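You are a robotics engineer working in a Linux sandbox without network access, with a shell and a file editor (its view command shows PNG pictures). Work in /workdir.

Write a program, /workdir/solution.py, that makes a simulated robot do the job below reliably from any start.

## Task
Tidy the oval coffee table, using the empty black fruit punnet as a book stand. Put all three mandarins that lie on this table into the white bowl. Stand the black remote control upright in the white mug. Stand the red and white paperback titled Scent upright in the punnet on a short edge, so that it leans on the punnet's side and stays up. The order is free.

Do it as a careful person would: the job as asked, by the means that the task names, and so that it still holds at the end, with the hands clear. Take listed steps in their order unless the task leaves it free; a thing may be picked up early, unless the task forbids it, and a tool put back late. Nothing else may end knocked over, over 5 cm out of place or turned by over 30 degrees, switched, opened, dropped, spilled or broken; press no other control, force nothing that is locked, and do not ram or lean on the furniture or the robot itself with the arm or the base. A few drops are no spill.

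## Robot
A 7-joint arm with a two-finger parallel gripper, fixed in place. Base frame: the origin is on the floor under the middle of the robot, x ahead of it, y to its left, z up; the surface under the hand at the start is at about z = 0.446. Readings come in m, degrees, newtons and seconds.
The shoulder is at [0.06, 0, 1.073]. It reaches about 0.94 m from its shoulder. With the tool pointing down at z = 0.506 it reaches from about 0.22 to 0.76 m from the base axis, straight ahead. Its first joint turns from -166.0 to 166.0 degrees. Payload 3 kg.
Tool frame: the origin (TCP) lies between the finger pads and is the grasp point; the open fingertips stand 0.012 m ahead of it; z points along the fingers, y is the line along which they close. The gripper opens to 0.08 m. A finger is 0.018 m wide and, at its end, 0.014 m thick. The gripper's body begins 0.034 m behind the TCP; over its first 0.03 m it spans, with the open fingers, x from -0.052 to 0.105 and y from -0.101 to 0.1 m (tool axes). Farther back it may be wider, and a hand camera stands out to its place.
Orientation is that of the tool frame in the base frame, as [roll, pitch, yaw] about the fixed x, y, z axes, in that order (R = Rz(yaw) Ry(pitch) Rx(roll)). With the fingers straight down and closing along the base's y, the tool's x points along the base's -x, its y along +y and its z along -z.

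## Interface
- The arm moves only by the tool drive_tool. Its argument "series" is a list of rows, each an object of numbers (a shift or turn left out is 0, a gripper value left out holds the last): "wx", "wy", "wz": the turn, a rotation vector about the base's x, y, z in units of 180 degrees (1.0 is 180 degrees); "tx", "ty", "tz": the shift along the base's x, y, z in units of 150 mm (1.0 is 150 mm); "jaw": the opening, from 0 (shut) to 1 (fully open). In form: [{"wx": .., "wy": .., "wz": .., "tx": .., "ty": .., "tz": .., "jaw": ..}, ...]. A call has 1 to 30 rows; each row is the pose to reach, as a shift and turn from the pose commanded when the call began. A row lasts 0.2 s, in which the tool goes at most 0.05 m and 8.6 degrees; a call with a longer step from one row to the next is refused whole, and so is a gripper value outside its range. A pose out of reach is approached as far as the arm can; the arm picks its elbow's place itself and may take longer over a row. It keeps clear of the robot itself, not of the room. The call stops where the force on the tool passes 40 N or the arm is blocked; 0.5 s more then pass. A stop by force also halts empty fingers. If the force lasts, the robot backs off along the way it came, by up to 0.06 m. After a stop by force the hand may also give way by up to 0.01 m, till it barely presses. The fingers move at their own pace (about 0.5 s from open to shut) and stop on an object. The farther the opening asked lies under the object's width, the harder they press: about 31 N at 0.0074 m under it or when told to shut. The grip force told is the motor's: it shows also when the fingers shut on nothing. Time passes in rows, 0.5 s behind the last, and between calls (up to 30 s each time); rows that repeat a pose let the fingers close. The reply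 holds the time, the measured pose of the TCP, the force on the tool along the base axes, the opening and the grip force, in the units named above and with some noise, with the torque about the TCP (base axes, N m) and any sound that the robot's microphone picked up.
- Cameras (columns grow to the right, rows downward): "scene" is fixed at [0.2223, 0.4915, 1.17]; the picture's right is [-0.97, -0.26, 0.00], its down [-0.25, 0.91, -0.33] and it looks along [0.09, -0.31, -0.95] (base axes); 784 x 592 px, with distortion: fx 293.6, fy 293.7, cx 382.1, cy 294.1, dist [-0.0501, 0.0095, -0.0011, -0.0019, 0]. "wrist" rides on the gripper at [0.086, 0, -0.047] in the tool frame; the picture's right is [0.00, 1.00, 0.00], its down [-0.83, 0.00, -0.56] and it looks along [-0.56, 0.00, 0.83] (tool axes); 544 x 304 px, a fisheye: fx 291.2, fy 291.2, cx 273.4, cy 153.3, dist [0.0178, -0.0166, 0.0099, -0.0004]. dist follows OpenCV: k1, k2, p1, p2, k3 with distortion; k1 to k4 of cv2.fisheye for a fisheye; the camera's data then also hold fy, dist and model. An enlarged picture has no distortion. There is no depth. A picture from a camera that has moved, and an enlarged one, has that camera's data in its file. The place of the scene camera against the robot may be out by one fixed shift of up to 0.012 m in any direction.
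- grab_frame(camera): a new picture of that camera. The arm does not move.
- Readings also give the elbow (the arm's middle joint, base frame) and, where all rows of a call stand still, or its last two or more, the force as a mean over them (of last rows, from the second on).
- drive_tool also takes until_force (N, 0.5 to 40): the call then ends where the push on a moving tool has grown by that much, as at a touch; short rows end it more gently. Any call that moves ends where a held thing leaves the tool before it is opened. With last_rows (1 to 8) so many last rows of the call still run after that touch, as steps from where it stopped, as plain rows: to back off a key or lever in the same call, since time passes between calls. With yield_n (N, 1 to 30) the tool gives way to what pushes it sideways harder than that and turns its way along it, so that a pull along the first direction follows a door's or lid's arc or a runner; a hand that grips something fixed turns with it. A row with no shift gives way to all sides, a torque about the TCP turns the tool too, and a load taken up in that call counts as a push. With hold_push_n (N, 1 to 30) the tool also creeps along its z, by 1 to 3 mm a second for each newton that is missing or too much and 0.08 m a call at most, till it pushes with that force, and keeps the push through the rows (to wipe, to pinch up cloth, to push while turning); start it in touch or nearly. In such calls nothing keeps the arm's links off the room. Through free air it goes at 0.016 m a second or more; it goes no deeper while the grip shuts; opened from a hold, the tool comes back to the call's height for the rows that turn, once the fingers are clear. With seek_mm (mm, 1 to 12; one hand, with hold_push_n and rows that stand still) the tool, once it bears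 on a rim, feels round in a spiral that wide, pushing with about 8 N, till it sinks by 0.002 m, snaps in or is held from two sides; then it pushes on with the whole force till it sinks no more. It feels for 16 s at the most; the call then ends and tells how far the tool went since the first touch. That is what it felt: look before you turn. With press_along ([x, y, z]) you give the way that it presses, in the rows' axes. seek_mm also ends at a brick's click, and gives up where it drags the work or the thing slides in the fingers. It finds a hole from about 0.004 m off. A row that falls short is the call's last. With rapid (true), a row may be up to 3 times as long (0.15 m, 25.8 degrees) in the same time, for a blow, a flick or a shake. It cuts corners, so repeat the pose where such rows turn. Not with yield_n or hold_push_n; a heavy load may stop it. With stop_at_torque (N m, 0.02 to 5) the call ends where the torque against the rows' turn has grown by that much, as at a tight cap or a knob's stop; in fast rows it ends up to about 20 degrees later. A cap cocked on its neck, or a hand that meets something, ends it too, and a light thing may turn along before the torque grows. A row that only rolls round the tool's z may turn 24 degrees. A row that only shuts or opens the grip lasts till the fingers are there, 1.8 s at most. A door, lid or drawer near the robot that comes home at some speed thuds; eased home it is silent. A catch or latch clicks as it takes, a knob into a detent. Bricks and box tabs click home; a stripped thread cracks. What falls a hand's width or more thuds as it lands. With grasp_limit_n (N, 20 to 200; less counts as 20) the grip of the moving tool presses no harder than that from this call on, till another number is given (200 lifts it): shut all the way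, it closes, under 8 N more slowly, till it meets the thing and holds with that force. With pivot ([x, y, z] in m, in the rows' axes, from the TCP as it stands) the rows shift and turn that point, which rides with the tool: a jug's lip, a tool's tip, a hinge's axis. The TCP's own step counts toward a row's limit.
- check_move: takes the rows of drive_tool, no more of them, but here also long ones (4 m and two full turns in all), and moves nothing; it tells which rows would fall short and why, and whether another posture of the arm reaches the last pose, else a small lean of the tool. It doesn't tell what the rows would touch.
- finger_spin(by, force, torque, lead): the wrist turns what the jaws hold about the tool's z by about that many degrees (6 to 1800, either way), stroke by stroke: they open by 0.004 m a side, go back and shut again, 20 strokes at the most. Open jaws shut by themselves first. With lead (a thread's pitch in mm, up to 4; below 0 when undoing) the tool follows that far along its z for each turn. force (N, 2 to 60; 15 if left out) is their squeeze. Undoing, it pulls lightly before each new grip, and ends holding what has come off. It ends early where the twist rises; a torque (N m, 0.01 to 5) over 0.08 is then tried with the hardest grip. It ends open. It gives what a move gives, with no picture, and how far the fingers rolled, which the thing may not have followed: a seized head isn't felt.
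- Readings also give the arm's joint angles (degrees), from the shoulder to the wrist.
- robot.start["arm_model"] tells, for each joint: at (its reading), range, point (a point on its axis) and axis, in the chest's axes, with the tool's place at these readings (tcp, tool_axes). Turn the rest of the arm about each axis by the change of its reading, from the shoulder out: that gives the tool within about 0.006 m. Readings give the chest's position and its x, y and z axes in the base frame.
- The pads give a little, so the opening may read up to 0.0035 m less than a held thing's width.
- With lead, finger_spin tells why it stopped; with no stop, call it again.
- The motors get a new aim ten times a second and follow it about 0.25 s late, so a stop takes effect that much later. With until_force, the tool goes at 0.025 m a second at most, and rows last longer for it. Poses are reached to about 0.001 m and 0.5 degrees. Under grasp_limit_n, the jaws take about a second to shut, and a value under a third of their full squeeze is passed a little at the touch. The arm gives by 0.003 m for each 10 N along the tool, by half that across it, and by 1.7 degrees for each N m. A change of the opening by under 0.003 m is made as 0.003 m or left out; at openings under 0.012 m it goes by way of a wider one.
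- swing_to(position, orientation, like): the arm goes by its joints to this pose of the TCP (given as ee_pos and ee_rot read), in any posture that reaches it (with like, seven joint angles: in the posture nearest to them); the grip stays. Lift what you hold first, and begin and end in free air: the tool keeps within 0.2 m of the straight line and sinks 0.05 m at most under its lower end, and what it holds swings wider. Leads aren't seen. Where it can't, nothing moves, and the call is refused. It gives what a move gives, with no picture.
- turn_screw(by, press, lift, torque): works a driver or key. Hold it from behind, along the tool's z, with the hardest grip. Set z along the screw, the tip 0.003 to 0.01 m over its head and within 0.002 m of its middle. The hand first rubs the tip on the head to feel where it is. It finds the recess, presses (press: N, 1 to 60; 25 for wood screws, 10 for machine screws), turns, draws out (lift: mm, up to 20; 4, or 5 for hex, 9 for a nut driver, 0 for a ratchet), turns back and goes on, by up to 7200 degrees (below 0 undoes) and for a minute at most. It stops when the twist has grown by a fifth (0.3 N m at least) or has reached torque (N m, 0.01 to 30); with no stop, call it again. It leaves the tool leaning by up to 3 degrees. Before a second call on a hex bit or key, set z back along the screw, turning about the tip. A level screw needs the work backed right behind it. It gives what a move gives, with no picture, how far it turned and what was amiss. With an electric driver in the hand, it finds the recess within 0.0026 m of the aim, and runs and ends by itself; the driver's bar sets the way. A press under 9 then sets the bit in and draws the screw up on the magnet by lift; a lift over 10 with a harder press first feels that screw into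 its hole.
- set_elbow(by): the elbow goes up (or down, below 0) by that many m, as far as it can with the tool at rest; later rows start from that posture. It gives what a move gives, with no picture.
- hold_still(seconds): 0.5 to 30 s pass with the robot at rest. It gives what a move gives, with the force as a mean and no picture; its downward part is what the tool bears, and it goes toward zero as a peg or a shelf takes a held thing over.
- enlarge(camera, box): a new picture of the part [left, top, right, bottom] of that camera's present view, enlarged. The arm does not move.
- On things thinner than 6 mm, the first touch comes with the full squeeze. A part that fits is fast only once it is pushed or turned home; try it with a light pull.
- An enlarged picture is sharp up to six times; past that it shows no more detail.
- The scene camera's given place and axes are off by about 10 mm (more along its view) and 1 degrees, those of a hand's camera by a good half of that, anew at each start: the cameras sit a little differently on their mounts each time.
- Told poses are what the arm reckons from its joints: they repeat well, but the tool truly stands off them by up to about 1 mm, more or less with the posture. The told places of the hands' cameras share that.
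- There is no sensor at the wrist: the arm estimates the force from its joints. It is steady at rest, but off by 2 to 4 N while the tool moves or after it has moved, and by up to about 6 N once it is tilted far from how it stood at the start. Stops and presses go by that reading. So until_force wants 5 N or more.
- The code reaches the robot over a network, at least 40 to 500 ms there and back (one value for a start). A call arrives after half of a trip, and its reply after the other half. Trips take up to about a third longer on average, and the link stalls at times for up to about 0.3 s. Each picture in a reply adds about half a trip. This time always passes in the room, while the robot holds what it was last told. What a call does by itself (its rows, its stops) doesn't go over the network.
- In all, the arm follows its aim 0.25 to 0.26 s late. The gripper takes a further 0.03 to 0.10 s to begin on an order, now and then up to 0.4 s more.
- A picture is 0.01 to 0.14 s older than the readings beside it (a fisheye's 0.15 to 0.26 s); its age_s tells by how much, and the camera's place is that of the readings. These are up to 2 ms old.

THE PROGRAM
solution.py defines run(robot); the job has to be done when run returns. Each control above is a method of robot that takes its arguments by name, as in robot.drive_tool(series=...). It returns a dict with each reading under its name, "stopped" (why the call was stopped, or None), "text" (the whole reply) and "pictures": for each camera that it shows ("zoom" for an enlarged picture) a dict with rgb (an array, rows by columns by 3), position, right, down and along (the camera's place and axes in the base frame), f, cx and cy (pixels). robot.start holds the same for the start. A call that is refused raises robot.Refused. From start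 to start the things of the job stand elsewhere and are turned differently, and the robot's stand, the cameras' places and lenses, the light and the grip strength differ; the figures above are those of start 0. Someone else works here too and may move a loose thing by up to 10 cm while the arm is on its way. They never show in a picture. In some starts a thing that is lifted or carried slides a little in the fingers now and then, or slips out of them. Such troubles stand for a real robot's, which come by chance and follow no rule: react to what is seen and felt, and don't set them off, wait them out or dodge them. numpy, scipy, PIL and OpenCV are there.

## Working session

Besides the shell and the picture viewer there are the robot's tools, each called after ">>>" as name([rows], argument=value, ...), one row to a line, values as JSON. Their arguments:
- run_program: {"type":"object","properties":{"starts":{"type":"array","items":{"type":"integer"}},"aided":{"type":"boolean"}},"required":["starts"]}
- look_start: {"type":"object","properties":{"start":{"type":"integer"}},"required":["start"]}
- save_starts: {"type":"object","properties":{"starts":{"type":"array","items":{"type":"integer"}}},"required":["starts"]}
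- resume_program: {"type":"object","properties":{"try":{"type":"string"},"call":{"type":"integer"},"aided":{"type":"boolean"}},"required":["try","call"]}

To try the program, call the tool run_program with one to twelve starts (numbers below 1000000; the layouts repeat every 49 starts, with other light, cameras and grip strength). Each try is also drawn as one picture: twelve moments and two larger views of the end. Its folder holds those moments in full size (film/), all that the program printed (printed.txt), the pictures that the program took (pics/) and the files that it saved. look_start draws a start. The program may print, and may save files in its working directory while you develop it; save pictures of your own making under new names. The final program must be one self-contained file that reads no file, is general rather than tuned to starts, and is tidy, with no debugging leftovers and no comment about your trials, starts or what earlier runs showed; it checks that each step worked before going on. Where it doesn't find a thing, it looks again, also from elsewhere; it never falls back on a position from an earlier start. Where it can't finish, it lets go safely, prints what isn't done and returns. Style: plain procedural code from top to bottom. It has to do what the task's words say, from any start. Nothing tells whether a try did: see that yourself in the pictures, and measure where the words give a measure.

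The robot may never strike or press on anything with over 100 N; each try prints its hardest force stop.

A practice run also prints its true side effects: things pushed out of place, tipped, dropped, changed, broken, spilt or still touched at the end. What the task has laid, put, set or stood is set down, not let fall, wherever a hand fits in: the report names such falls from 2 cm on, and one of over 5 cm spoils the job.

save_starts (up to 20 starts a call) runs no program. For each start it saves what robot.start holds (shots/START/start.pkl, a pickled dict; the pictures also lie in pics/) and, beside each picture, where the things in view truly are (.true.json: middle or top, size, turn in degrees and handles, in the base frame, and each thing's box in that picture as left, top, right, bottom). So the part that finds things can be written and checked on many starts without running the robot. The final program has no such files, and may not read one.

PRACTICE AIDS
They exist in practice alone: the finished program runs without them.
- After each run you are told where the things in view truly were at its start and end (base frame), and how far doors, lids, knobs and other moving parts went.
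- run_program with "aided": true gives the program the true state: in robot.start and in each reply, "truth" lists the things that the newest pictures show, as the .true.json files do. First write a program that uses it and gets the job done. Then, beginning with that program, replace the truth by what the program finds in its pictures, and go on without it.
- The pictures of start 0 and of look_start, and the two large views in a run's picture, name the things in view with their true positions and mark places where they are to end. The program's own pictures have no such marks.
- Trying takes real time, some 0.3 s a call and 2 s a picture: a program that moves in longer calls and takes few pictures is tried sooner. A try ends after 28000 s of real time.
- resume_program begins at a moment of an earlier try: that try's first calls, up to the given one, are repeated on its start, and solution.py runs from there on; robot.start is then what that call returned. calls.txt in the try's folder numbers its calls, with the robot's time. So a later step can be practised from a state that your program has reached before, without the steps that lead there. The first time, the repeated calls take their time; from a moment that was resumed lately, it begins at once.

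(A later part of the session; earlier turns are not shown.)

```bash
cd /workdir && wc -l src/*.py && cat src/00_head.py src/01_shapes.py src/10_arm.py
```

```text
   68 src/00_head.py
   48 src/01_shapes.py
  123 src/10_arm.py
  164 src/20_plan.py
  117 src/30_move.py
  173 src/40_see.py
  316 src/50_find.py
  804 src/60_handle.py
   62 src/70_run.py
 1875 total
"""Tidy the coffee table: the mandarins into the bowl, the remote into the mug, the paperback into the punnet.

The program surveys the table with the hand camera, does one step, and surveys again, till a survey shows
nothing left to do. Each step is chosen from many ways for the tool, by a model of the arm and of the room.
Lengths are in m and angles in radians, unless noted. A pose is a place and a matrix of axes.

All that is known is kept in the dict `job`, among it:
    things      for each thing found, the middle of its underside and its yaw
    table       the top's middle, yaw, half sides and outline
    pose, aim   the tool's pose as measured and as commanded
    missed      poses that the tool failed to get to, which later plans avoid
"""
from itertools import combinations, product

import cv2
import numpy as np
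from scipy.optimize import least_squares
from scipy.sparse.csgraph import dijkstra
from scipy.spatial.transform import Rotation

UP = np.array([0.0, 0.0, 1.0])
ROUND = np.radians(np.arange(0, 360, 2.5))
BALL = np.array([(np.cos(2.4 * i) * np.sqrt(1 - z * z), np.sin(2.4 * i) * np.sqrt(1 - z * z), z)
                 for i, z in enumerate(np.linspace(-1, 1, 400))])
LEVER = 0.3                 # m, weighs a turn against a shift
WIDEST = 0.08               # opening of the fingers
LONGEST_SWING = 1.0         # of a joint in one call
JOINT_MARGINS = [(4, -4), (4, -1.5), (4, -4), (28, -4), (8, -8), (4, -4), (6, -6)]     # degrees
LEAST_ROOM = 0.015          # round the arm's links
FLANGE, LONGEST_REACH = 0.207, 0.81     # the wrist lies so far behind the TCP, and gets no farther from the shoulder
SEEDS = [                   # postures to begin a search from, in degrees
    (0, 55, 0, 110, 0, 15, 0),
    (15, 60, -20, 110, -80, 40, 0), (-15, 60, 20, 110, -80, 40, 0), (20, 70, -25, 110, -140, 40, 0),
    (-15, 60, 20, 110, 80, 40, 0), (15, 60, -20, 110, 80, 40, 0), (-20, 70, 25, 110, 140, 40, 0)]
GUARD = 8                   # N, ends a careful move
TOUCH = 5.5                 # N, ends a move that feels for a surface
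GENTLE, FIRM = 20, 200      # N, limits of the grip
MOST_STEPS, MOST_REPEATS = 30, 4

MANDARIN = 0.0215           # radius
BOWL_SEAT = (0.0, 0.017, 0.022, 0.031, 0.034), (0.026, 0.027, 0.033, 0.051, 0.059)      # a mandarin's offset, height
BOWL_INSIDE = (0.005, 0.008, 0.021, 0.042, 0.056), (0.0, 0.028, 0.04, 0.0505, 0.054)    # the wall's height, radius
BOWL_RIM, MUG_RIM, PUNNET_RIM = 0.056, 0.092, 0.088
MUG_FLOOR, PUNNET_FLOOR, CAKE_BOX = 0.008, 0.004, 0.042
HALF = dict(remote=np.array([0.0825, 0.022, 0.0085]), book=np.array([0.0935, 0.064, 0.008]))     # half sides
HALF["turned book"] = HALF["book"]
REMOTE_WIDTH, BOOK_WIDTH = 2 * HALF["remote"][1], 2 * HALF["book"][2]     # between the fingers
BITE = 0.018                # how far inside the book's edges the fingers hold it
BOOK_FOOT = 0.033           # from the punnet's middle line, where the book is let down
BOOK_SLIDE = 0.009          # from there its foot goes right up to the wall, for a flatter book slides down
BOOK_LEAN = np.radians(8.5)
BLOCKS = {                  # offset along the thing, half sides, rounding, bottom, top
    "mandarin": [(0, 0, 0, 0.022, 0, 0.043)],
    "bowl": [(0, 0, 0, 0.06, 0, BOWL_RIM)],
    "mug": [(0, 0, 0, 0.039, 0, MUG_RIM), (0.05, 0.012, 0, 0.01, 0, 0.082)],
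    "remote": [(0, 0.0825, 0.022, 0, 0, 0.019)],
    "book": [(0, 0.0935, 0.064, 0, 0, 0.016)],
    "punnet": [(0, 0.0675, 0.0375, 0.025, 0, PUNNET_RIM)],
    "box": [(0, 0.148, 0.093, 0, 0, CAKE_BOX)],
    "bottle": [(0, 0, 0, 0.042, 0, 0.24), (0, 0, 0, 0.025, 0, 0.32)],
    "vase": [(0, 0, 0, 0.06, 0, 0.21)],
    "tulips": [(0, 0, 0, 0.1, 0.19, 0.26), (0, 0, 0, 0.15, 0.26, 0.435)],
    "upright remote": [(0, 0, 0, 0.058, MUG_RIM, 0.18)],
    "upright book": [(0, 0.07, 0.04, 0, 0, 0.195)],
    "turned book": [(0, 0.0935, 0.064, 0, 0, 0.016)],
    "standing book": [(0, 0.064, 0.008, 0, 0, 0.187)],
    "fallen book": [(0, 0, 0, 0.11, -0.2, 0)]}

ORANGE, RED, CRIMSON, WHITE = (9, -3, -1), (6, -6, 0), (7, -12, 5), (-1, 2, 1.5)     # how log RGB differs from the wood
GREY, DARK, TEAL = (-4, 2, 1), (-1.5, -1.5, 0), (-3, 2, 1)
CONTRASTS = np.array([(1, 2, 0), (0, -2, 0.5), (0, 0, -0.5)])       # from log RGB to brightness and two hues
SHAPES = {                  # for each part: tint, offset along the thing, half sides, rings round these (height, width)
    "mandarin": [(ORANGE, 0, 0, 0, [(0.021 - 0.022 * np.cos(a), 0.023 * np.sin(a)) for a in ROUND[12:61:6]])],
    "bowl": [(WHITE, 0, 0, 0, [(0.054, 0.0605)])],
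    "mug": [(WHITE, 0, 0, 0, [(0.091, 0.0405)])],
    "handle": [(WHITE, 0.055, 0.012, 0.005, [(0.075, 0)])],
    "remote": [(GREY, 0, 0.0735, 0.013, [(0.006, 0.007), (0.014, 0.007)])],
    "book": [(RED, 0.034, 0.0585, 0.0625, [(0.016, 0)]), (WHITE, -0.0585, 0.034, 0.0625, [(0.016, 0)])],
    "punnet": [(DARK, 0, 0.06, 0.0305, [(0.086, 0.03)])],
    "box": [(TEAL, 0, 0.148, 0.093, [(0.015, 0), (CAKE_BOX, 0)])],
    "bottle": [(DARK, 0, 0, 0, [(0, 0.038), (0.17, 0.038), (0.25, 0.016), (0.31, 0.015)]),
               (DARK, 0, 0, 0, [(0.003, 0.038)])],
    "vase": [(TEAL, 0, 0, 0, [(0, 0.052), (0.15, 0.055)]), (TEAL, 0, 0, 0, [(0.003, 0.052)])],
    "tulips": [(RED, 0, 0, 0, [(0.15, 0.055), (0.3, 0.13), (0.41, 0.14)])],
    "upright remote": [(DARK, 0, 0, 0, [(MUG_RIM, 0.02), (0.17, 0.02)])],
    "upright book": [(WHITE, 0, 0.0625, 0.0075, [(0.188, 0)])],
    "turned book": [(CRIMSON, 0, 0.0925, 0.0625, [(0.016, 0)])],
    "standing book": [(WHITE, 0, 0.0625, 0.0075, [(0.187, 0)])],
    "fallen book": [(RED, 0, 0, 0, [(-0.03, 0.09)])]}
# The book lies face up or is upright in the punnet; if it slips, it may land face down, on end or aslant.
BOOKS = {"book", "upright book", "turned book", "standing book", "fallen book"}
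STANDS_IN = {"mandarin": ["bowl"], "punnet": ["box"],
             "upright book": ["punnet", "box"], "fallen book": ["punnet", "box"]}
ONCE = range(0, 360, 360)
SEARCH = {                  # step, yaws to try in degrees, least likeness
    "mandarin": (0.006, ONCE, 0.48),
    "bowl": (0.01, ONCE, 0.5),
    "mug": (0.006, ONCE, 0.45),
    "handle": (0.003, range(0, 360, 8), 0),
    "remote": (0.012, range(0, 180, 10), 0.3),
    "book": (0.018, range(0, 360, 12), 0.5),
    "punnet": (0.018, range(0, 180, 12), 0.5),
    "box": (0.02, range(0, 180, 10), 0.2),
    "bottle": (0.012, ONCE, 0.2),
    "vase": (0.016, ONCE, 0.1),
    "upright book": (0.007, range(0, 180, 6), 0.5),
    "turned book": (0.018, range(0, 180, 12), 0.65),
    "standing book": (0.007, range(0, 180, 6), 0.5)}
STANDING = ("punnet", "box", "bowl", "mug", "bottle", "vase", "tulips")
TABLE_HEIGHT = 0.446        # roughly; the true height is seen and felt
TABLE_HALF = np.array([0.585, 0.29])
TALLEST = 0.45              # of what may stand on the table
OVERVIEWS = [               # sets of viewpoints: along and across the table, the camera's turn and lean in degrees
    [(0.12, 0.025, 0, 8), (-0.12, 0.025, 0, 8), (-0.35, 0.025, 0, 12)],
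    [(-0.1, 0.0, -70, 8), (0.05, 0.0, 70, 8), (0.36, 0.025, 0, 28)],
    [(0.2, 0.15, 0, 0), (0.0, -0.1, 0, 8), (-0.25, 0.15, 0, 0)]]


# ---------------------------------------------------------------- geometry

def unit(angle):
    """Level unit vectors at these headings."""
    return np.stack([np.cos(angle), np.sin(angle), np.zeros_like(angle, float)], -1)


def heading(vector):
    return np.arctan2(vector[1], vector[0])


def outward(job, place):
    """The heading from the shoulder to this place."""
    return heading(place - job["arm"]["shoulder"])


def wrap(angle):
    return (angle + np.pi) % (2 * np.pi) - np.pi


def turn(vector):
    return Rotation.from_rotvec(vector).as_matrix()


def turn_vector(matrix):
    return Rotation.from_matrix(matrix).as_rotvec()


def tool_axes(facing, tilt=0.0, toward=0.0):
    """Fingers down with the camera looking along `facing`, then swung by `tilt` to point `toward`."""
    return turn(-unit(toward + np.pi / 2) * tilt) @ turn(UP * facing) @ np.diag([-1.0, 1.0, -1.0])


def joined(pose, inner):
    """A pose given in the frame of another, told in the frame that this one is given in."""
    return pose[0] + pose[1] @ inner[0], pose[1] @ inner[1]


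def raised(pose, by):
    return pose[0] + UP * by, pose[1]


def backed(pose, by):
    return pose[0] - pose[1][:, 2] * by, pose[1]


def swung(pose, hinge, vector):
    """The pose, turned about a line through the hinge."""
    return joined((hinge, turn(vector)), (pose[0] - hinge, pose[1]))


def between(a, b, share):
    """The pose at that share of the straight way from pose a to pose b."""
    return a[0] + (b[0] - a[0]) * share, turn(turn_vector(b[1] @ a[1].T) * share) @ a[1]


def steps_along(poses, step, angle):
    """Poses along the legs between these, no farther apart than step and angle; the first is left out."""
    out = []
    for a, b in zip(poses, poses[1:]):
        count = max(np.linalg.norm(b[0] - a[0]) / step, np.linalg.norm(turn_vector(b[1] @ a[1].T)) / angle, 1)
        count = int(np.ceil(count - 1e-6))
        out += [between(a, b, (i + 1) / count) + tuple(b[2:]) for i in range(count)]
    return out


# ---------------------------------------------------------------- model of the arm

def build_arm(start):
    """The kinematic chain, with balls that cover the links, from the robot's own description."""
    told = start["arm_model"]
    chest, chest_axes = np.array(start["chest position"]), np.array(start["chest axes"])
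    points = np.array(told["point"]) @ chest_axes + chest
    axes = np.array(told["axis"]) @ chest_axes
    axes /= np.linalg.norm(axes, axis=1, keepdims=True)
    elbow, wrist, flange = points[3], points[4], points[6]
    knuckle = flange + axes[6] * ((wrist - flange) @ axes[6])
    balls = [(3, elbow + axes[3] * side, 0.065) for side in (-0.05, 0.05)]
    balls += [(4, wrist - axes[4] * back, 0.062) for back in (0.0, 0.22, 0.3, 0.38)]
    balls += [(4, wrist - axes[4] * back + axes[5] * side, radius) for back, side, radius in
              ((0.0, 0.07, 0.06), (0.08, 0.08, 0.04), (0.15, 0.06, 0.05))]
    balls += [(5, knuckle + axes[6] * ahead, 0.05) for ahead in (-0.04, 0.01, 0.06)]
    limits = np.radians(np.array(told["range"]) + JOINT_MARGINS)
    return dict(points=points, axes=axes, at=np.radians(told["at"]), range=limits,
                tcp=np.array(start["ee_pos"]), tool=Rotation.from_euler("xyz", start["ee_rot"], True).as_matrix(),
                balls=balls, shoulder=points[0])


def forward(arm, joints):
    """For rows of joint angles: TCP, tool axes, Jacobian and the motion (turn, shift) of every link."""
    count = len(joints)
    rot, shift = np.tile(np.eye(3), (count, 1, 1)), np.zeros((count, 3))
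    links, axes, points = [], [], []
    for axis, point, angle in zip(arm["axes"], arm["points"], (joints - arm["at"]).T):
        axes.append(rot @ axis)
        points.append(rot @ point + shift)
        rot = rot @ turn(angle[:, None] * axis)
        shift = points[-1] - rot @ point
        links.append((rot, shift))
    tcp = rot @ arm["tcp"] + shift
    axes, points = np.stack(axes, 1), np.stack(points, 1)
    jacobian = np.concatenate([np.cross(axes, tcp[:, None] - points), axes * LEVER], 2).transpose(0, 2, 1)
    return tcp, rot @ arm["tool"], jacobian, links


def inverse(arm, joints, place, axes, rounds):
    """Joint angles near the given ones that reach these poses, and the error that is left in each."""
    low, high = arm["range"].T
    for left in range(rounds, -1, -1):
        tcp, tool, jacobian, _ = forward(arm, joints)
        error = np.concatenate([place - tcp, turn_vector(axes @ tool.transpose(0, 2, 1)) * LEVER], 1)
        size = np.linalg.norm(error, axis=1)
        if not left or size.max() < 2e-4:
            return joints, size
        damping = (2e-5 + 0.05 * size ** 2)[:, None, None] * np.eye(6)
        for _ in range(2):      # the second pass leaves out the joints that the first drives against a limit
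            across = jacobian.transpose(0, 2, 1)
            step = (across @ np.linalg.solve(jacobian @ across + damping, error[..., None]))[..., 0]
            jacobian = jacobian * ~((joints <= low) & (step < 0) | (joints >= high) & (step > 0))[:, None]
        step /= np.maximum(1, np.abs(step).max(1, keepdims=True) / 0.5)
        joints = np.clip(joints + step, low, high)
```

```bash
cd /workdir && cat src/20_plan.py src/30_move.py
```

```text
# ---------------------------------------------------------------- clearance and planning

def block(place, low, high, radius=0.0, half=(0.0, 0.0), yaw=0.0):
    """An upright obstacle: a rectangle with these half sides, grown by the radius, between two heights."""
    return place[0], place[1], yaw, half[0], half[1], radius, low, high


# The robot's own stand and trunk, and balls (x, y, z, radius in the tool frame) that cover the hand.
STAND = [block((-0.022, 0.04), 0.69, 0.745, half=(0.19, 0.178)), block((0, 0), 0.0, 0.7, half=(0.085, 0.085)),
         block((-0.17, 0.165), 0.74, 2.0, 0.03), block((0.04, 0), 0.74, 1.15, 0.1)]
HAND = np.array([(x, y, z, 0.02) for x, z in ((0, -0.054), (-0.012, -0.078), (0.012, -0.078))
                 for y in np.linspace(-0.083, 0.083, 7)]
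                + [(x, y, -0.042, 0.008) for x in (-0.014, 0.014) for y in np.linspace(-0.092, 0.092, 9)]
                + [(0.09, 0, -0.058, 0.025), (0.06, 0, -0.085, 0.015), (-0.04, 0, -0.066, 0.013),
                   (-0.06, 0, -0.125, 0.045), (0, 0, -0.125, 0.046)])
NOTHING = np.zeros((0, 4))


def hand_balls(opening, load=NOTHING):
    """Balls that cover the hand, its fingers and what they hold."""
    fingers = [(0, side * (opening / 2 + out), z, radius) for side in (-1, 1)
               for out, z, radius in ((0.006, 0.004, 0.009), (0.009, -0.012, 0.011), (0.014, -0.027, 0.013))]
    return np.vstack([HAND, fingers, load])


def lowest_tip(pose, opening):
    """The height of the fingertips' lowest corner."""
    return pose[0][2] + pose[1][2, 2] * 0.012 - np.abs(pose[1][2, :2]) @ (0.009, opening / 2 + 0.014)


def beyond_edge(table, points):
    """How far these points lie outside the table's outline, seen from above."""
    local = (points[..., :2] - table["place"][:2]) @ turn(UP * table["yaw"])[:2, :2] / table["half"]
    size = np.linalg.norm(local, axis=-1) + 1e-9
    edge = np.interp(np.arctan2(local[..., 1], local[..., 0]), ROUND, table["bulge"], period=2 * np.pi)
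    return (size - edge) * size / (np.linalg.norm(local / table["half"], axis=-1) + 1e-9)


def kind(name):
    return name.rstrip(" 0123456789")


def obstacles(job, *but):
    """Blocks for all that stands on the table, but for the named things."""
    return [block(place + unit(yaw) * ahead, place[2] + low, place[2] + high, radius, half, yaw)
            for name, (place, yaw) in job["things"].items() if name not in but
            for ahead, *half, radius, low, high in BLOCKS[kind(name)]]


def blocks_of(job, name):
    return obstacles(job, *job["things"].keys() - {name})


def gaps(points, radii, blocks, table=None):
    """The least gap between each row of balls and the blocks and table."""
    pairs = [(beyond_edge(table, points), points[..., 2] - table["place"][2])] if table else []
    for x, y, yaw, half_x, half_y, radius, low, high in blocks:
        over = np.abs((points[..., :2] - (x, y)) @ turn(UP * yaw)[:2, :2]) - (half_x, half_y)
        level = np.hypot(*np.moveaxis(np.maximum(over, 0), -1, 0)) + np.minimum(over.max(-1), 0) - radius
        pairs.append((level, np.maximum(low - points[..., 2], points[..., 2] - high)))
    least = np.ones(points.shape[:-2])
    for level, height in pairs:
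        gap = np.hypot(np.maximum(level, 0), np.maximum(height, 0)) + np.minimum(np.maximum(level, height), 0)
        least = np.minimum(least, (gap - radii).min(-1))
    return least


def carried(place, axes, balls):
    """Where the balls of a frame are when it has this pose, or each of these poses."""
    return place[..., None, :] + balls[:, :3] @ np.swapaxes(axes, -1, -2)


def arm_gap(arm, joints, blocks, table):
    """The least gap between the arm's links and the room, the stand or the hand."""
    tcp, tool, _, links = forward(arm, joints)
    points = np.stack([links[link][0] @ place + links[link][1] for link, place, _ in arm["balls"]], 1)
    radii = np.array([radius for _, _, radius in arm["balls"]])
    forearm = np.array([link == 4 for link, _, _ in arm["balls"]])
    hand = carried(tcp, tool, HAND[[0, 6, 14, 20, -5, -2]])
    folded = np.linalg.norm(hand[:, :, None] - points[:, None, forearm], axis=-1) - radii[forearm]
    return np.minimum(np.minimum(gaps(points, radii, blocks + STAND, table), folded.min((1, 2))),
                      gaps(carried(tcp, tool, HAND), HAND[:, 3], STAND))


def joint_slack(arm, joints):
    """How far the tightest joint is from its limit."""
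    return np.minimum(joints - arm["range"][:, 0], arm["range"][:, 1] - joints).min(-1)


def postures(arm, place, axes):
    """Postures for each pose, one for each seed: joints, the error that is left, and the pose's number."""
    owner = np.repeat(np.arange(len(place)), len(SEEDS))
    joints = np.tile(np.radians(SEEDS), (len(place), 1))
    place, axes = place[owner], axes[owner]
    joints[:, 0] += np.arctan2(*(place - 0.15 * axes[:, :, 2] - arm["shoulder"]).T[[1, 0]])
    loose = dict(arm, range=np.vstack([arm["range"][:6], (-9, 9)]))
    middle, half = arm["range"].mean(1), np.ptp(arm["range"], axis=1) / 2
    joints[:, 6] += turn_vector(forward(arm, joints)[1].transpose(0, 2, 1) @ axes)[:, 2]
    for _ in range(5):
        joints = inverse(loose, joints, place, axes, 3)[0]
        joints[:, 6] = middle[6] + wrap(joints[:, 6] - middle[6])
        tight = np.maximum(np.abs(joints - middle) - half + 0.4, 0)
        joints = joints - np.sign(joints - middle) * tight * 0.8
    return inverse(arm, joints, place, axes, 25) + (owner,)


def follow(job, place, axes, blocks, from_here):
    """Postures in which the arm can follow these ways: for each, the way's number, the joints at its poses and a cost.

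    A way from here only corrects one that was chosen before, and may use up some of the margins."""
    arm = dict(job["arm"], range=job["arm"]["range"] + np.radians((-1, 1)) * from_here)
    if from_here:
        owner = np.arange(len(place))
        joints, error = inverse(arm, np.tile(job["joints"], (len(place), 1)), place[:, 0], axes[:, 0], 10)
    else:
        joints, error, owner = postures(arm, place[:, 0], axes[:, 0])
    track, slack, room = joints[:, None], np.full(len(owner), np.inf), np.full(len(owner), np.inf)
    for k in range(place.shape[1]):
        if k:
            joints, error = inverse(arm, track[:, -1], place[owner, k], axes[owner, k], 10)
            error += np.abs(joints - track[:, -1]).max(1) > 0.9
            track = np.concatenate([track, joints[:, None]], 1)
        slack = np.minimum(slack, joint_slack(arm, joints))
        room = np.minimum(room, arm_gap(arm, joints, blocks, job["table"]))
        keep = (error < 0.001) & (room > LEAST_ROOM - 0.005 * from_here)
        owner, track, slack, room = owner[keep], track[keep], slack[keep], room[keep]
        if not len(owner):
            break
    far = np.linalg.norm(track[:, 0] - job["joints"], axis=1)
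    return owner, track, 5 * np.maximum(0.2 - slack, 0) + 25 * np.maximum(0.06 - room, 0) + 0.12 * far


def choose(job, ways, balls, blocks, tightest=0.004, from_here=False):
    """The best of several straight-legged ways for the tool, each given as (cost, poses, note).

    The ways have equally many poses. The plan that results holds the whole cost, the note, the poses
    and the posture at each pose; it is None if no way is in reach and clear."""
    if not ways:
        return None
    cost = np.array([way[0] for way in ways], float)
    place = np.array([[pose[0] for pose in way[1]] for way in ways])
    axes = np.array([[pose[1] for pose in way[1]] for way in ways])
    for missed in job["missed"]:
        apart = 25 * np.linalg.norm(place - missed[0], axis=2) + 2 * np.linalg.norm(axes - missed[1], axis=(2, 3))
        cost += np.exp(-apart).max(1)
    plan, least = None, np.inf
    for some in np.array_split(np.argsort(cost), len(cost) // 200 + 1):
        if least < cost[some[0]] + 0.4:
            break
        gap = np.minimum(gaps(carried(place[some], axes[some], balls), balls[:, 3], blocks),
                         gaps(carried(place[some], axes[some], HAND), HAND[:, 3], [], job["table"])).min(1)
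        cost[some] += 60 * np.maximum(0.025 - gap, 0) + 200 * np.maximum(0.008 - gap, 0)
        wrists = np.linalg.norm(place[some] - axes[some, ..., 2] * FLANGE - job["arm"]["shoulder"], axis=2).max(1)
        some = some[(gap > tightest) & (wrists < LONGEST_REACH) & (cost[some] < least)]
        if not len(some):
            continue
        owners, tracks, strains = follow(job, place[some], axes[some], blocks, from_here)
        for i, track, strain in zip(some[owners], tracks, strains):
            if cost[i] + strain < least:
                least = cost[i] + strain
                plan = dict(cost=least, poses=ways[i][1], note=ways[i][2], joints=track)
    return plan


# ---------------------------------------------------------------- moving

def note_reply(job, reply, aim=None):
    """Keep the readings, and the pose that the next rows will count from. True if the tool got to its aim."""
    job["reply"] = reply
    job["joints"] = np.radians(reply["joint angles"])
    job["pose"] = np.array(reply["ee_pos"]), Rotation.from_euler("xyz", reply["ee_rot"], True).as_matrix()
    job["opening"] = reply["opening"]
    arrived = aim and not reply["stopped"] and np.linalg.norm(aim[0] - job["pose"][0]) < 0.008
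    job["aim"] = aim[:2] if arrived else job["pose"]
    return arrived


def drive(job, poses, speed=0.15, **options):
    """Move the tool straight through these poses (place, axes and maybe an opening). False if it ends short."""
    steps = steps_along([job["aim"]] + list(poses), speed * 0.2, min(np.radians(8), speed))
    for first in range(0, len(steps), 30):
        rows = []
        for step in steps[first:first + 30]:
            shift = (step[0] - job["aim"][0]) / 0.15
            swing = turn_vector(step[1] @ job["aim"][1].T) / np.pi
            rows.append(dict(zip(("tx", "ty", "tz", "wx", "wy", "wz", "jaw"),
                                 map(float, [*shift, *swing, *np.clip(np.array(step[2:]) / WIDEST, 0, 1)]))))
        if not note_reply(job, job["robot"].drive_tool(series=rows, **options), step):
            job["missed"].append(step[:2])
            return False
    return True


def set_jaws(job, opening, force=None):
    """Open or shut the fingers with the tool at rest."""
    limit = dict(grasp_limit_n=force) if force else {}
    row = dict(jaw=float(np.clip(opening / WIDEST, 0, 1)))
    note_reply(job, job["robot"].drive_tool(series=[row, row], **limit), job["aim"])


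def posture_gap(job, joints, balls, blocks):
    """For rows of joint angles: the least gap round arm, hand and load, and the TCP."""
    tcp, tool = forward(job["arm"], joints)[:2]
    hand = gaps(carried(tcp, tool, balls), balls[:, 3], blocks + STAND, job["table"])
    return np.minimum(hand, arm_gap(job["arm"], joints, blocks, job["table"]) + 0.01), tcp


def find_way(job, goal, balls, blocks, least_gap, samples):
    """Postures that lead from the present one to the goal, with a gap all along the straight swings between."""
    arm, ends = job["arm"], np.array([job["joints"], goal])
    end_gap, end_place = posture_gap(job, ends, balls, blocks)
    chance = np.random.default_rng(int(job["reply"]["time"]))
    higher = nodes = np.vstack([ends, ends.mean(0)])
    for _ in range(6):
        tcp, tool = forward(arm, higher)[:2]
        inward = (arm["shoulder"] - tcp) * np.maximum(np.linalg.norm(arm["shoulder"] - tcp, axis=1) - 0.75, 0)[:, None]
        higher = inverse(arm, higher, tcp + UP * 0.06 + 0.3 * inward, tool, 5)[0]
        nodes = np.vstack([nodes, higher])
    mixed = nodes[chance.integers(len(nodes), size=(2, samples))]
    mixed = mixed[0] + chance.random((samples, 7)) * (mixed[1] - mixed[0]) + chance.normal(0, 0.2, (samples, 7))
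    nodes = np.vstack([nodes, mixed])
    gap, place = posture_gap(job, nodes, balls, blocks)
    keep = (np.arange(len(nodes)) < 2) | (gap > 0.02) & (joint_slack(arm, nodes) > 0)
    nodes, place = nodes[keep], place[keep]
    length = np.linalg.norm((nodes[:, None] - nodes) * (1, 1, 1, 1, 0.5, 0.5, 0.3), axis=2)
    length += 3 * np.linalg.norm(place[:, None] - place, axis=2) + 0.1
    passed = set()
    for _ in range(4 * samples):
        before = dijkstra(length, indices=0, return_predecessors=True)[1]
        if before[1] < 0:
            return None
        way = [1]
        while way[0]:
            way.insert(0, before[way[0]])
        for a, b in zip(way, way[1:]):
            if (a, b) not in passed:
                count = int(np.abs(nodes[a] - nodes[b]).max() / 0.04) + 3
                gap, tcp = posture_gap(job, np.linspace(nodes[a], nodes[b], count), balls, blocks)
                allowed = end_gap - 0.004 + 0.12 * np.linalg.norm(tcp[:, None] - end_place, axis=2)
                if (gap < np.minimum(allowed.min(1), least_gap)).any():
                    length[a, b] = length[b, a] = 0
                    break
                passed.add((a, b))
        else:
            return nodes[way]
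    return None


def swing(job, joints, splits=3):
    """Swing straight to this posture, in halves if the robot refuses the whole. False if it doesn't get there."""
    (place,), (axes,) = forward(job["arm"], joints[None])[:2]
    try:
        reply = job["robot"].swing_to(position=place.tolist(), like=np.degrees(joints).tolist(),
                                      orientation=Rotation.from_matrix(axes).as_euler("xyz", True).tolist())
    except job["robot"].Refused:
        return splits > 0 and all(swing(job, part, splits - 1) for part in ((job["joints"] + joints) / 2, joints))
    return note_reply(job, reply, (place, axes))


def travel(job, goal, blocks, load=NOTHING):
    """Swing the arm through free air to this posture. False if there is no way or it was stopped."""
    balls = hand_balls(job["opening"], load)
    for _ in range(3):
        for least_gap, samples in ((0.035, 90), (0.022, 200)):
            way = find_way(job, goal, balls, blocks, least_gap, samples)
            if way is not None:
                break
        else:
            return False
        stops = [joints for a, b in zip(way, way[1:])
                 for joints in np.linspace(a, b, int(np.abs(b - a).max() / LONGEST_SWING) + 2)[1:]]
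        for joints in stops:
            if not swing(job, joints):
                return False
            if np.abs(job["joints"] - joints).max() > 0.3:
                break
        else:
            return True
    return False
```

```bash
cd /workdir && cat src/40_see.py src/50_find.py | head -c 29000
```

```text
# ---------------------------------------------------------------- pictures

def make_view(job, picture, load):
    """The hand camera's picture in log colours, undistorted, with a mask of what the hand and its load leave clear."""
    place, tool = job["pose"]
    axes = np.array([picture["right"], picture["down"], picture["along"]]).T
    image = np.log(np.asarray(picture["rgb"], np.float32) + 16)
    size = np.array(image.shape[1::-1]) + 280
    bent = np.array([[picture["f"], 0, picture["cx"]], [0, picture["fy"], picture["cy"]], [0, 0, 1]])
    lens = np.column_stack([bent[:, :2], (*size / 2, 1)])
    maps = cv2.fisheye.initUndistortRectifyMap(bent, np.array(picture["dist"]), np.eye(3), lens,
                                               size.tolist(), cv2.CV_32FC1)
    view = dict(image=cv2.remap(image, *maps, cv2.INTER_CUBIC, borderMode=cv2.BORDER_REPLICATE),
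                clear=cv2.remap(np.ones(image.shape[:2], np.uint8), *maps, cv2.INTER_NEAREST),
                lens=lens, pose=job["pose"], mount=((picture["position"] - place) @ tool, tool.T @ axes))
    for balls in np.split(hand_balls(job["opening"], load)[len(HAND):], (3, 6)):
        if len(balls):
            hide(job, view, carried(place, tool, np.vstack([ball[:3] + BALL * (ball[3] + 0.004) for ball in balls])))
    return view


def camera(job, view):
    """The true pose of the view's camera."""
    slip = job["camera slip"]
    return joined(view["pose"], (view["mount"][0] + slip[:3], turn(slip[3:]) @ view["mount"][1]))


def pixels(job, view, points):
    eye, axes = camera(job, view)
    rays = np.float32(points - eye) @ np.float32(axes @ view["lens"].T)
    return rays[..., :2] / np.maximum(rays[..., 2:], 0.002)


def hide(job, view, points):
    """Mask the part of the view that these points span."""
    cv2.fillConvexPoly(view["clear"], cv2.convexHull(np.int32(np.round(pixels(job, view, points)))), 0)


def colours(job, view, points):
    """The view's colours at rows of points, and whether it sees them."""
    spots = pixels(job, view, points)
    seen = cv2.remap(view["clear"], spots, None, cv2.INTER_NEAREST) > 0
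    return cv2.remap(view["image"], spots, None, cv2.INTER_LINEAR), seen


def blur(image, width):
    return cv2.GaussianBlur(np.float32(image), (0, 0), width)


def level_grid(middle, yaw, half, step):
    """Points on a level rectangle with these half sides."""
    along, across = (np.arange(-size, size, step) for size in half)
    return middle + along[None, :, None] * unit(yaw) + across[:, None, None] * unit(yaw + np.pi / 2)


def calibrate(job, views):
    """Find how the hand camera truly sits on its mount, from points that several views share."""
    marks = []
    for view in views:
        grey = view["image"].mean(2)
        grey = np.uint8(128 + 120 * np.tanh(4 * (grey - blur(grey, 10))))
        finder = cv2.SIFT_create(2500, contrastThreshold=0.02, enable_precise_upscale=True)
        spots, looks = finder.detectAndCompute(grey, cv2.erode(view["clear"], np.ones((11, 11))))
        rays = np.array([(*spot.pt, 1) for spot in spots]) @ (view["mount"][1] @ np.linalg.inv(view["lens"])).T
        marks.append((rays / np.linalg.norm(rays, axis=1, keepdims=True), looks))
    pairs = [((i, *marks[i][0][best.queryIdx]), (j, *marks[j][0][best.trainIdx]))
             for i, j in combinations(range(len(views)), 2)
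             for best, second in cv2.BFMatcher().knnMatch(marks[i][1], marks[j][1], k=2)
             if best.distance < 0.75 * second.distance]
    number, rays = np.int32(pairs)[..., 0].T, np.transpose(pairs, (1, 0, 2))[..., 1:]
    tools = np.array([view["pose"][1] for view in views])[number]
    eyes = np.array([joined(view["pose"], view["mount"])[0] for view in views])[number]

    def misses(slip):
        """By what angle each pair of rays misses each other, and how far ahead."""
        first, second = np.einsum("...ij,...j->...i", tools, rays @ turn(slip[3:]).T)
        base, normal = np.diff(eyes + tools @ slip[:3], axis=0)[0], np.cross(first, second)
        square = (normal ** 2).sum(1) + 1e-12
        ahead = (np.cross(base, (second, first)) * normal).sum(2) / square
        return (base * normal).sum(1) / np.sqrt(square) / np.hypot(*ahead), ahead.min(0)

    def errors(slip, scale):
        angles = misses(slip)[0][sound] / scale
        return np.append(np.sign(angles) * np.sqrt(np.log1p(angles ** 2)), slip / 0.003)

    slip = np.zeros(6)
    angle, ahead = misses(slip)
    sound = (np.abs(angle) < 0.03) & (ahead > 0.15) & (ahead < 2)
    for scale in (0.005, 0.001):
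        slip = least_squares(errors, slip, args=(scale,)).x
    job["camera slip"] = slip


# ---------------------------------------------------------------- finding the table

def agreement(job, views, grid):
    """How well the views agree on the fine pattern at each point of a grid, and how many pairs of them see it."""
    patterns, count = [], 0
    for view in views:
        colour, seen = colours(job, view, grid)
        seen = cv2.erode(np.uint8(seen), np.ones((7, 7)))
        fine = blur(colour.mean(2), 0.6) - blur(colour.mean(2), 2)
        patterns.append(fine / np.sqrt(blur(fine ** 2, 3) + 1e-5) * seen)
        count = count + np.float32(seen)
    return np.sum(patterns, 0) ** 2 - np.square(patterns).sum(0), count * (count - 1)


def level_height(job, views, grid, reach, step):
    """The height near the grid's at which the views agree best."""
    shifts = np.arange(-reach, reach + step / 2, step)
    return grid[0, 0, 2] + shifts[np.argmax([agreement(job, views, grid + UP * shift)[0].sum() for shift in shifts])]


def table_votes(job, views, grid):
    """How much each point of a grid is like the table's top: the views agree on it, and it has that part's colour."""
    agreed, pairs = agreement(job, views, grid)
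    agreed = np.clip(2.5 * blur(agreed, 3) / (blur(pairs, 3) + 1), 0, 1)
    alike = shown = 0
    for view in views:
        colour, seen = colours(job, view, grid)
        sure = seen & (blur(agreed, 4) > 0.7 * blur(agreed, 4).max())
        if sure.any():
            unlike = (blur(colour, 2) - np.median(colour[sure], 0)) @ CONTRASTS
            distance = np.linalg.norm(unlike * (0.4, 1, 1), axis=2)
            alike, shown = alike + seen / (1 + (distance / 0.16) ** 2), shown + seen
    return agreed + alike / (shown + 0.3)


def oval_table(place, yaw, half):
    return dict(place=place, yaw=yaw, half=half, bulge=np.ones(len(ROUND)))


def fit_table(job, views, middle):
    """The table: its oval, put round the part near this place that looks like its top."""
    facing = outward(job, middle)
    grid = level_grid(middle, facing, (0.7, 1.1), 0.004)
    grid[..., 2] = level_height(job, views, grid, 0.028, 0.004)
    votes = blur(table_votes(job, views, grid), 2)[::3, ::3]
    around = level_grid(np.zeros(3), facing, (0.708, 0.708), 0.012)
    yaws = facing - ROUND[:72]
    ovals = [beyond_edge(oval_table(np.zeros(3), yaw, TABLE_HALF), around) < 0 for yaw in yaws]
    scores = np.array([cv2.filter2D(votes, -1, oval - 0.9 * blur(oval, 4), borderType=cv2.BORDER_CONSTANT)
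                       for oval in ovals])
    best, row, column = np.unravel_index(np.argmax(scores), scores.shape)
    place, yaw = grid[3 * row, 3 * column].copy(), yaws[best]
    place[2] = level_height(job, views, level_grid(place, yaw, 0.7 * TABLE_HALF, 0.003), 0.006, 0.0005)
    return oval_table(place, yaw + np.pi * (np.sin(outward(job, place) - yaw) < 0), TABLE_HALF)


def trace_edge(job, views):
    """Fit the table's outline to the smooth line along which the views show the colour to change."""
    table = job["table"]
    circle = unit(np.linspace(0, 2 * np.pi, 5 * len(ROUND), endpoint=False))
    oval = (circle * np.append(table["half"], 0)) @ turn(UP * table["yaw"]).T
    bulges = 1 + np.arange(-0.07, 0.07, 0.001)[:, None] / np.linalg.norm(oval, axis=1)
    total = shown = 0
    for view in views:
        colour, seen = colours(job, view, table["place"] + oval * bulges[..., None])
        step = np.linalg.norm(cv2.blur(colour[4:] - colour[:-4], (7, 1)) @ CONTRASTS, axis=2)
        total, shown = total + step / (step + 0.2) * (seen[4:] & seen[:-4]), shown + (seen[4:] & seen[:-4])
    gains = np.tile(((total + 0.2) / (shown + 1))[:, ::5].T, (3, 1))
    bend = 0.012 * np.subtract.outer(range(len(total)), range(len(total))) ** 2
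    best, links = gains[0], []
    for gain in gains[1:]:
        links.append(np.argmax(best - bend, 1))
        best = gain + np.max(best - bend, 1)
    path = [np.argmax(best)]
    for link in links[::-1]:
        path.insert(0, link[path[0]])
    path = np.convolve(path, np.array([1, 2, 3, 2, 1]) / 9, "same")[len(ROUND):2 * len(ROUND)]
    table["bulge"] = 1 + (0.001 * (path + 2) - 0.07) / np.linalg.norm(oval[::5], axis=1)


# ---------------------------------------------------------------- finding the things

def outline(part, yaw, count):
    """Points round the core of a part, the outward direction at each, and the heights and widths of its rings."""
    _, ahead, *half, rings = part
    heights, radii = np.transpose(rings)
    around = unit((np.arange(count) + 0.5) * 2 * np.pi / count)
    around *= (np.append(half, 0) + radii.max() + 1e-4) / np.abs(around).max(1, keepdims=True)
    core = np.clip(around, -np.append(half, 0), np.append(half, 0))
    return (core + (ahead, 0, 0)) @ turn(UP * yaw).T, unit(heading((around - core).T) + yaw), heights, radii


def silhouette(part, places, yaw, eye, count):
    """For each place, points on the part's contour as the eye sees it, and the outward directions there."""
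    if np.ndim(yaw):                # a cover that lies aslant has axes for a yaw
        core, normals = outline(part, 0.0, count)[:2]
        return places[:, None] + (core + UP * HALF["book"][2]) @ yaw.T, normals @ yaw.T
    core, normals, heights, radii = outline(part, yaw, count)
    if np.ptp(heights) > 0.12:      # of a tall part, the two sides
        levels = np.linspace(heights[0], heights[-1], count)
        normals = unit(heading((places - eye).T)[:, None] + np.pi * (np.arange(count) + 0.5))
        return places[:, None] + UP * levels[:, None] + normals * np.interp(levels, heights, radii)[:, None], normals
    reach = (places - eye) @ normals.T + (core * normals).sum(1)
    ring = np.argmax((reach[..., None] + radii) / (eye[2] - places[:, 2, None, None] - heights), -1)[..., None]
    return places[:, None] + core + normals * radii[ring] + UP * heights[ring], normals


def likeness(job, views, name, places, yaw, width):
    """How clearly, from -1 to 1, the views show this thing's colours to end within that width of its contour."""
    parts, count = SHAPES[kind(name)], 16 if len(places) > 500 else 48
    total = shown = 0
    for view, part in product(views, parts):
        points, normals = silhouette(part, places, yaw, camera(job, view)[0], count)
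        (inner, seen), (outer, also) = (colours(job, view, points + normals * side) for side in (-width, width))
        total = total + (np.tanh((inner - outer) @ np.float32(part[0])) * (seen & also)).sum(1)
        shown = shown + (seen & also).sum(1)
    return total / np.sqrt((shown + 1) * count * len(parts) * len(views))


def refine(job, views, name, guess, yaw, step, span, levels=(0,)):
    """How clearly the thing shows where it fits the views best near this guess and yaw, and where that is."""
    place, moves = guess, np.array(list(product(np.linspace(-1.5, 1.5, 7), np.linspace(-1.5, 1.5, 7), levels)))
    while step > 0.001:
        places, yaws = place + moves * step, np.unique(yaw + span * np.linspace(-1, 1, 7))
        scores = np.array([likeness(job, views, name, places, yaw, max(0.6 * step, 0.002)) for yaw in yaws])
        weights = np.exp(60 * (scores - scores.max() - 3 * np.linalg.norm(places - guess, axis=1)))
        place, yaw = np.average(places, 0, weights.sum(0)), np.average(yaws, 0, weights.sum(1))
        step, span = step / 2, span / 2
    return scores.max(), place, yaw


def search(job, views, name, middle, reach):
    """The best fit of a thing on the table within that reach of the middle."""
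    step, yaws, _ = SEARCH[kind(name)]
    places = level_grid(middle, 0.0, (reach, reach), step).reshape(-1, 3)
    places = places[beyond_edge(job["table"], places) < max(beyond_edge(job["table"], middle) + 0.06, 0.015)]
    in_bowl = np.zeros(len(places), bool)
    if kind(name) == "mandarin" and "bowl" in job["things"]:
        offsets = np.linalg.norm((places - job["things"]["bowl"][0])[:, :2], axis=1)
        in_bowl = offsets < 0.04
        places[in_bowl, 2] += np.interp(offsets[in_bowl], *BOWL_SEAT) - MANDARIN
    scores = np.array([likeness(job, views, name, places, yaw, 0.8 * step) for yaw in np.radians(yaws)])
    fits, top, span = [], scores.max(), np.radians(yaws.step % 360)
    while not fits or len(fits) < 4 and scores.max() > 0.6 * top:
        i, j = np.unravel_index(np.argmax(scores), scores.shape)
        levels = range(-2, 3) if in_bowl[j] else (0,)
        fits.append(refine(job, views, name, places[j], np.radians(yaws[i]), step, span, levels))
        scores[:, np.linalg.norm(places - places[j], axis=1) < 3 * step] = -1
    if name in job["things"]:       # where the fits are about as good, it is still in its last place
        score, *lie = refine(job, views, name, *job["things"][name], 0.005, span / 3)
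        fits.append((score + 0.06, *lie))
    return max(fits, key=lambda fit: fit[0])


def refine_aslant(job, views, cover, middle, axes, step):
    """For a book that may lie any way near this frame: by how much it is like enough, its cover and its frame."""
    moves = np.array(list(product((-1, 0, 1), repeat=3)))
    while step > 0.0015:
        shifted, turned = middle + moves * step, turn(moves * step * 9) @ axes
        scores = np.array([likeness(job, views, cover, shifted, axes, max(step, 0.003)) for axes in turned])
        i, j = np.unravel_index(np.argmax(scores), scores.shape)
        middle, axes, step = shifted[j], turned[i], step * 0.8
    return scores.max() - SEARCH[cover][2], cover, middle, axes


def search_aslant(job, views):
    """The best fit of a book that leans on something, either cover up, its lowest corner on the table or the box."""
    if "fallen book" in job["things"]:
        return refine_aslant(job, views, *job["fallen"], 0.004)
    feet = level_grid(job["table"]["place"], job["table"]["yaw"], TABLE_HALF, 0.025).reshape(-1, 3)
    feet = feet[beyond_edge(job["table"], feet) < 0]
    feet = np.vstack([feet, feet[gaps(feet[:, None], 0.1, blocks_of(job, "box")) < 0] + UP * CAKE_BOX])
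    tilts = [turn((x, y, 0)) for x, y in product(np.arange(-4, 5) * 0.3, np.arange(-4, 5) * 0.3) if abs(x * y) < 0.2]
    guesses = []
    for cover, tilt in product(("book", "turned book"), tilts):
        for axes in turn(np.outer(np.radians(SEARCH[cover][1]), UP)) @ tilt:
            middles = feet + UP * (np.abs(axes[2]) @ HALF["book"])
            scores = likeness(job, views[:3], cover, middles, axes, 0.018)
            guesses.append((-scores.max(), cover, middles[np.argmax(scores)], axes))
    guesses.sort(key=lambda guess: guess[0])
    guesses = [guess for cover in ("book", "turned book") for guess in [one for one in guesses if one[1] == cover][:6]]
    return max((refine_aslant(job, views, *guess[1:], 0.012) for guess in guesses), key=lambda fit: fit[0])


def without_others(job, views, name):
    """These views with the known things masked, but for the named one and what that stands in."""
    views = [dict(view, clear=view["clear"].copy()) for view in views]
    for other, (place, yaw) in job["things"].items():
        for part in SHAPES[kind(other)] * (other not in (name, *STANDS_IN.get(kind(name), ()))):
            core, normals, heights, radii = outline(part, yaw, 48)
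            rings = place + core + normals * (radii[:, None, None] + 0.003) + UP * heights[:, None, None]
            for view, low in product(views, range(len(rings))):
                hide(job, view, np.vstack(rings[low:low + 2]))
    return views


def buttons_end(job, views, place, yaw):
    """The heading of the lying remote's end that has the red key."""
    keys = level_grid(place + UP * 2 * HALF["remote"][2], yaw, HALF["remote"][:2] - 0.008, 0.001)
    redness = sum((colour[..., 0] - colour[..., 1] - np.median(colour[..., 0] - colour[..., 1])) * seen
                  for colour, seen in (colours(job, view, keys) for view in views))
    redness = blur(redness, 2).max(0)
    return yaw + np.pi * (redness[:30].max() > redness[-30:].max())


def mug_is_filled(job, views):
    """Whether something far darker than the mug's rim shows in its opening."""
    radii = 0.039 * np.sqrt(np.linspace(0, 1, 30))
    opening = job["things"]["mug"][0] + UP * MUG_RIM + unit(ROUND) * radii[:, None, None]
    spreads = [np.ptp(np.percentile(colour[seen, 1], (8, 96)))
               for colour, seen in (colours(job, view, opening) for view in views) if seen.mean() > 0.8]
    return bool(spreads) and np.median(spreads) > 0.85


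def find(job, views, name, middle=None, reach=0.62):
    """Note where the views show this thing. False if they don't show it."""
    if not views:
        return False
    views = without_others(job, views, name)
    if name == "fallen book":
        spare, cover, middle, axes = search_aslant(job, views)
        if spare > 0:
            job["things"][name] = middle + UP * (np.abs(axes[2]) @ HALF["book"]), 0.0
            job["fallen"] = cover, middle, axes
        return spare > 0
    middle = job["table"]["place"] + UP * CAKE_BOX * (name == "punnet") if middle is None else middle
    score, place, yaw = search(job, views, name, middle, reach)
    if score < SEARCH[kind(name)][2]:
        return False
    if name in ("book", "turned book") and len(views) > 1:
        middle = refine_aslant(job, views, name, *lying(name, place, yaw), 0.012)[2]
        if middle[2] > place[2] + 0.02:     # it doesn't lie flat
            return False
    if name in ("remote", "punnet", "turned book", "standing book") and name in job["things"]:
        yaw += np.pi * (np.cos(yaw - job["things"][name][1]) < 0)
    elif name == "remote":
        yaw = buttons_end(job, views, place, yaw)
    if name == "mug":
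        yaw = search(job, views, "handle", place, 0.003)[2]
    if name == "vase":
        job["things"]["tulips"] = place, yaw
    job["things"][name] = place, yaw
    return True


def find_missing(job, views):
    """Look in these views for all things that aren't found yet. True if none is missing then."""
    things = job["things"]
    for name in ("punnet", "box", "book", "bowl", "mug", "bottle", "vase", "remote",
                 "mandarin 1", "mandarin 2", "mandarin 3", "turned book", "standing book"):
        if set(things) & (BOOKS if name in BOOKS else {name, "upright " + name}):
            continue
        if name == "remote" and "mug" in things and mug_is_filled(job, without_others(job, views, "mug")):
            things["upright remote"] = things["mug"]
        elif not find(job, views, name) and name == "book" and "punnet" in things:
            find(job, views, "upright book", things["punnet"][0], 0.11)
    return len(things) == len(STANDING) + 5


# ---------------------------------------------------------------- looking

def take_view(job, load=NOTHING):
    """A view from the hand camera, once the arm has come to rest."""
    note_reply(job, job["robot"].hold_still(seconds=0.5), job["aim"])
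    picture = job["robot"].grab_frame(camera="wrist")["pictures"]["wrist"]
    return make_view(job, picture, load)


def viewpoint(job, target, distance, bearing, lean, axes, aside=0.0):
    """The pose nearest to these axes in which the camera looks down on the target, leaning along the bearing."""
    place, mount = job["mount"]
    sight = unit(bearing) * np.sin(lean) - UP * np.cos(lean)
    axes = Rotation.align_vectors(sight, axes @ mount @ (aside, 0, 1))[0].as_matrix() @ axes
    return target - sight * distance - axes @ place, axes


def look_from(job, spots, load=NOTHING):
    """A list with the view from the best of these spots (cost, pose); empty if none is in reach."""
    ways = [(cost, [pose], None) for cost, pose in spots]
    plan = choose(job, ways, hand_balls(job["opening"], load), obstacles(job), 0.03)
    return [take_view(job, load)] if plan and travel(job, plan["joints"][0], obstacles(job), load) else []


def look_at(job, name, load):
    """Find a thing anew near its last place: from here, or else from where neither the hand nor its load hides it."""
    (place, yaw), here, view = job["things"][name], job["joints"], take_view(job, load)
    if find(job, [view], name, place, 0.13):
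        return True
    part, spots = SHAPES[kind(name)][0], []
    for far, bearing, lean, aside in product((0.3, 0.4), ROUND[::12], (0.15, 0.35, 0.55), (-0.8, -0.55, 0, 0.55, 0.8)):
        pose = viewpoint(job, place + UP * part[-1][-1][0], far, bearing, lean, job["pose"][1], aside)
        seen = colours(job, dict(view, pose=pose), silhouette(part, place[None], yaw, pose[0], 24)[0])[1]
        detour = np.linalg.norm(turn_vector(pose[1] @ job["pose"][1].T)) + 2 * np.linalg.norm(pose[0] - job["pose"][0])
        spots.append((detour + 1.5 * lean - 6 * seen.mean(), pose))
    return find(job, look_from(job, spots, load), name, place, 0.13) and travel(job, here, obstacles(job), load)


def still_there(job, name, load):
    """Whether the vessel that the load has been lowered into is round it. The mug then hides the remote's edges."""
    place, yaw = job["things"][name]
    if name != "mug":
        return refine(job, [take_view(job, load)], name, place, yaw, 0.003, 0.0)[0] > (0.25 if name == "bowl" else 0.45)
    view, middle = take_view(job), place + UP * np.linspace(0.03, 0.085, 24)[:, None]
    sides = np.array([-1, 1])[:, None, None] * job["pose"][1][:, 1]
    (inner, seen), (outer, also) = (colours(job, view, middle + sides * half) for half in (0.02, 0.03))
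    return ((np.linalg.norm(inner - outer, axis=2) < 0.4) & seen & also).sum() > 0.7 * (seen & also).sum()


def overviews(job, table, spots):
    """The views from these viewpoints over the table, beginning at the nearer end."""
    away, views = table["yaw"] + np.pi / 2, []
    here = (job["pose"][0] - table["place"]) @ unit(table["yaw"])
    for along, across, swivel, lean in min(spots, spots[::-1], key=lambda order: abs(order[0][0] - here)):
        target = table["place"] + unit(table["yaw"]) * along + unit(away) * across
        axes = tool_axes(away + np.radians(swivel))
        poses = [(abs(more) / 8 - 10 * far, viewpoint(job, target, far, away, np.radians(lean + more), axes))
                 for more in (0, 8, 16, -8) for far in (0.69, 0.62)]
        views += look_from(job, poses)
    return views


def survey(job, views=None):
    """Find all things anew, from further viewpoints for as long as one is missing."""
    before, found, taken = job["things"], {}, []
    if job["opening"] < WIDEST - 0.002:
        set_jaws(job, WIDEST)
    for spots in OVERVIEWS:
        views = views or overviews(job, job["table"], spots)
        anew = dict(job, things=found)
        if "upright book" in before and "upright book" not in found:
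            if find(anew, views, "upright book", before["punnet"][0], 0.11):
                found.update(punnet=before["punnet"], box=before["box"])        # the book hides much of them
        complete = find_missing(anew, views)
        job["things"], taken, views = {**before, **found}, taken + views, None
        if complete:
            break
    job["things"] = {**{name: before[name] for name in STANDING if name in before}, **found}
    if not BOOKS & found.keys():
        find(job, taken, "fallen book")


def find_table(job):
    """Find the table and the camera's true seat, from above all that may stand on it. Gives the views taken."""
    views = [make_view(job, job["robot"].start["pictures"]["wrist"], NOTHING)]
    job["mount"] = views[0]["mount"]
    job["table"] = oval_table(UP * (TABLE_HEIGHT + TALLEST), 0.0, np.array([2.0, 2.0]))
    drive(job, [raised(job["aim"], TABLE_HEIGHT + TALLEST + 0.08 - job["aim"][0][2])], 0.2)
    ahead, foot = outward(job, job["pose"][0]), job["arm"]["shoulder"] * (1, 1, 0) + UP * TABLE_HEIGHT
    for bearing, facing in ahead + np.radians([(39, 25), (13, 25), (-13, -25), (-39, -25)]):
        poses = [(abs(far - 0.56), viewpoint(job, foot + unit(bearing) * far, 0.7, bearing, 0.25, tool_axes(facing)))
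                 for far in (0.5, 0.56, 0.62, 0.7)]
        views += look_from(job, poses)
    for spots in (OVERVIEWS[1], OVERVIEWS[0]):
        calibrate(job, views)
        views += overviews(job, fit_table(job, views, foot + unit(ahead) * 0.35), spots)
    calibrate(job, views)
    job["table"] = fit_table(job, views, foot + unit(ahead) * 0.35)
    return views


def touch_table(job):
    """The table's true height, felt with the fingertips at a free spot; None if there is no such spot."""
    table = job["table"]
    places = [place for place in level_grid(table["place"], table["yaw"], table["half"], 0.04).reshape(-1, 3)
              if beyond_edge(table, place) < -0.05]
    ways = [(np.linalg.norm(place - table["place"]),
             [(place + UP * height, tool_axes(outward(job, place))) for height in (0.14, 0.035, 0.012)], None)
            for place in places]
    plan = choose(job, ways, hand_balls(0.02), obstacles(job), 0.02)
    set_jaws(job, 0.02)
    if not plan or not travel(job, plan["joints"][0], obstacles(job)) or not drive(job, plan["poses"][:2], 0.1):
        return None
    touched = feel_down(job, raised(plan["poses"][2], 0.008), 0.028)
    height = lowest_tip(job["pose"], 0.02)
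    drive(job, plan["poses"][:1])
    return height if touched and abs(height - table["place"][2]) < 0.008 else None


def first_survey(job):
    """Find the table and the things on it. False if that fails."""
    views = find_table(job)
    find_missing(job, views)
    if all(name in job["things"] for name in ("bottle", "vase")):
        survey(job, views[-3:])
    if not all(name in job["things"] for name in STANDING):
        return False
    trace_edge(job, without_others(job, views, "table"))
    height = touch_table(job)
    if height:
        shift = UP * (height - job["table"]["place"][2])
        job["camera slip"][:3] += shift @ views[-1]["pose"][1]
        job["table"]["place"] = job["table"]["place"] + shift
        job["things"] = {name: (place + shift, yaw) for name, (place, yaw) in job["things"].items()}
    return True
```

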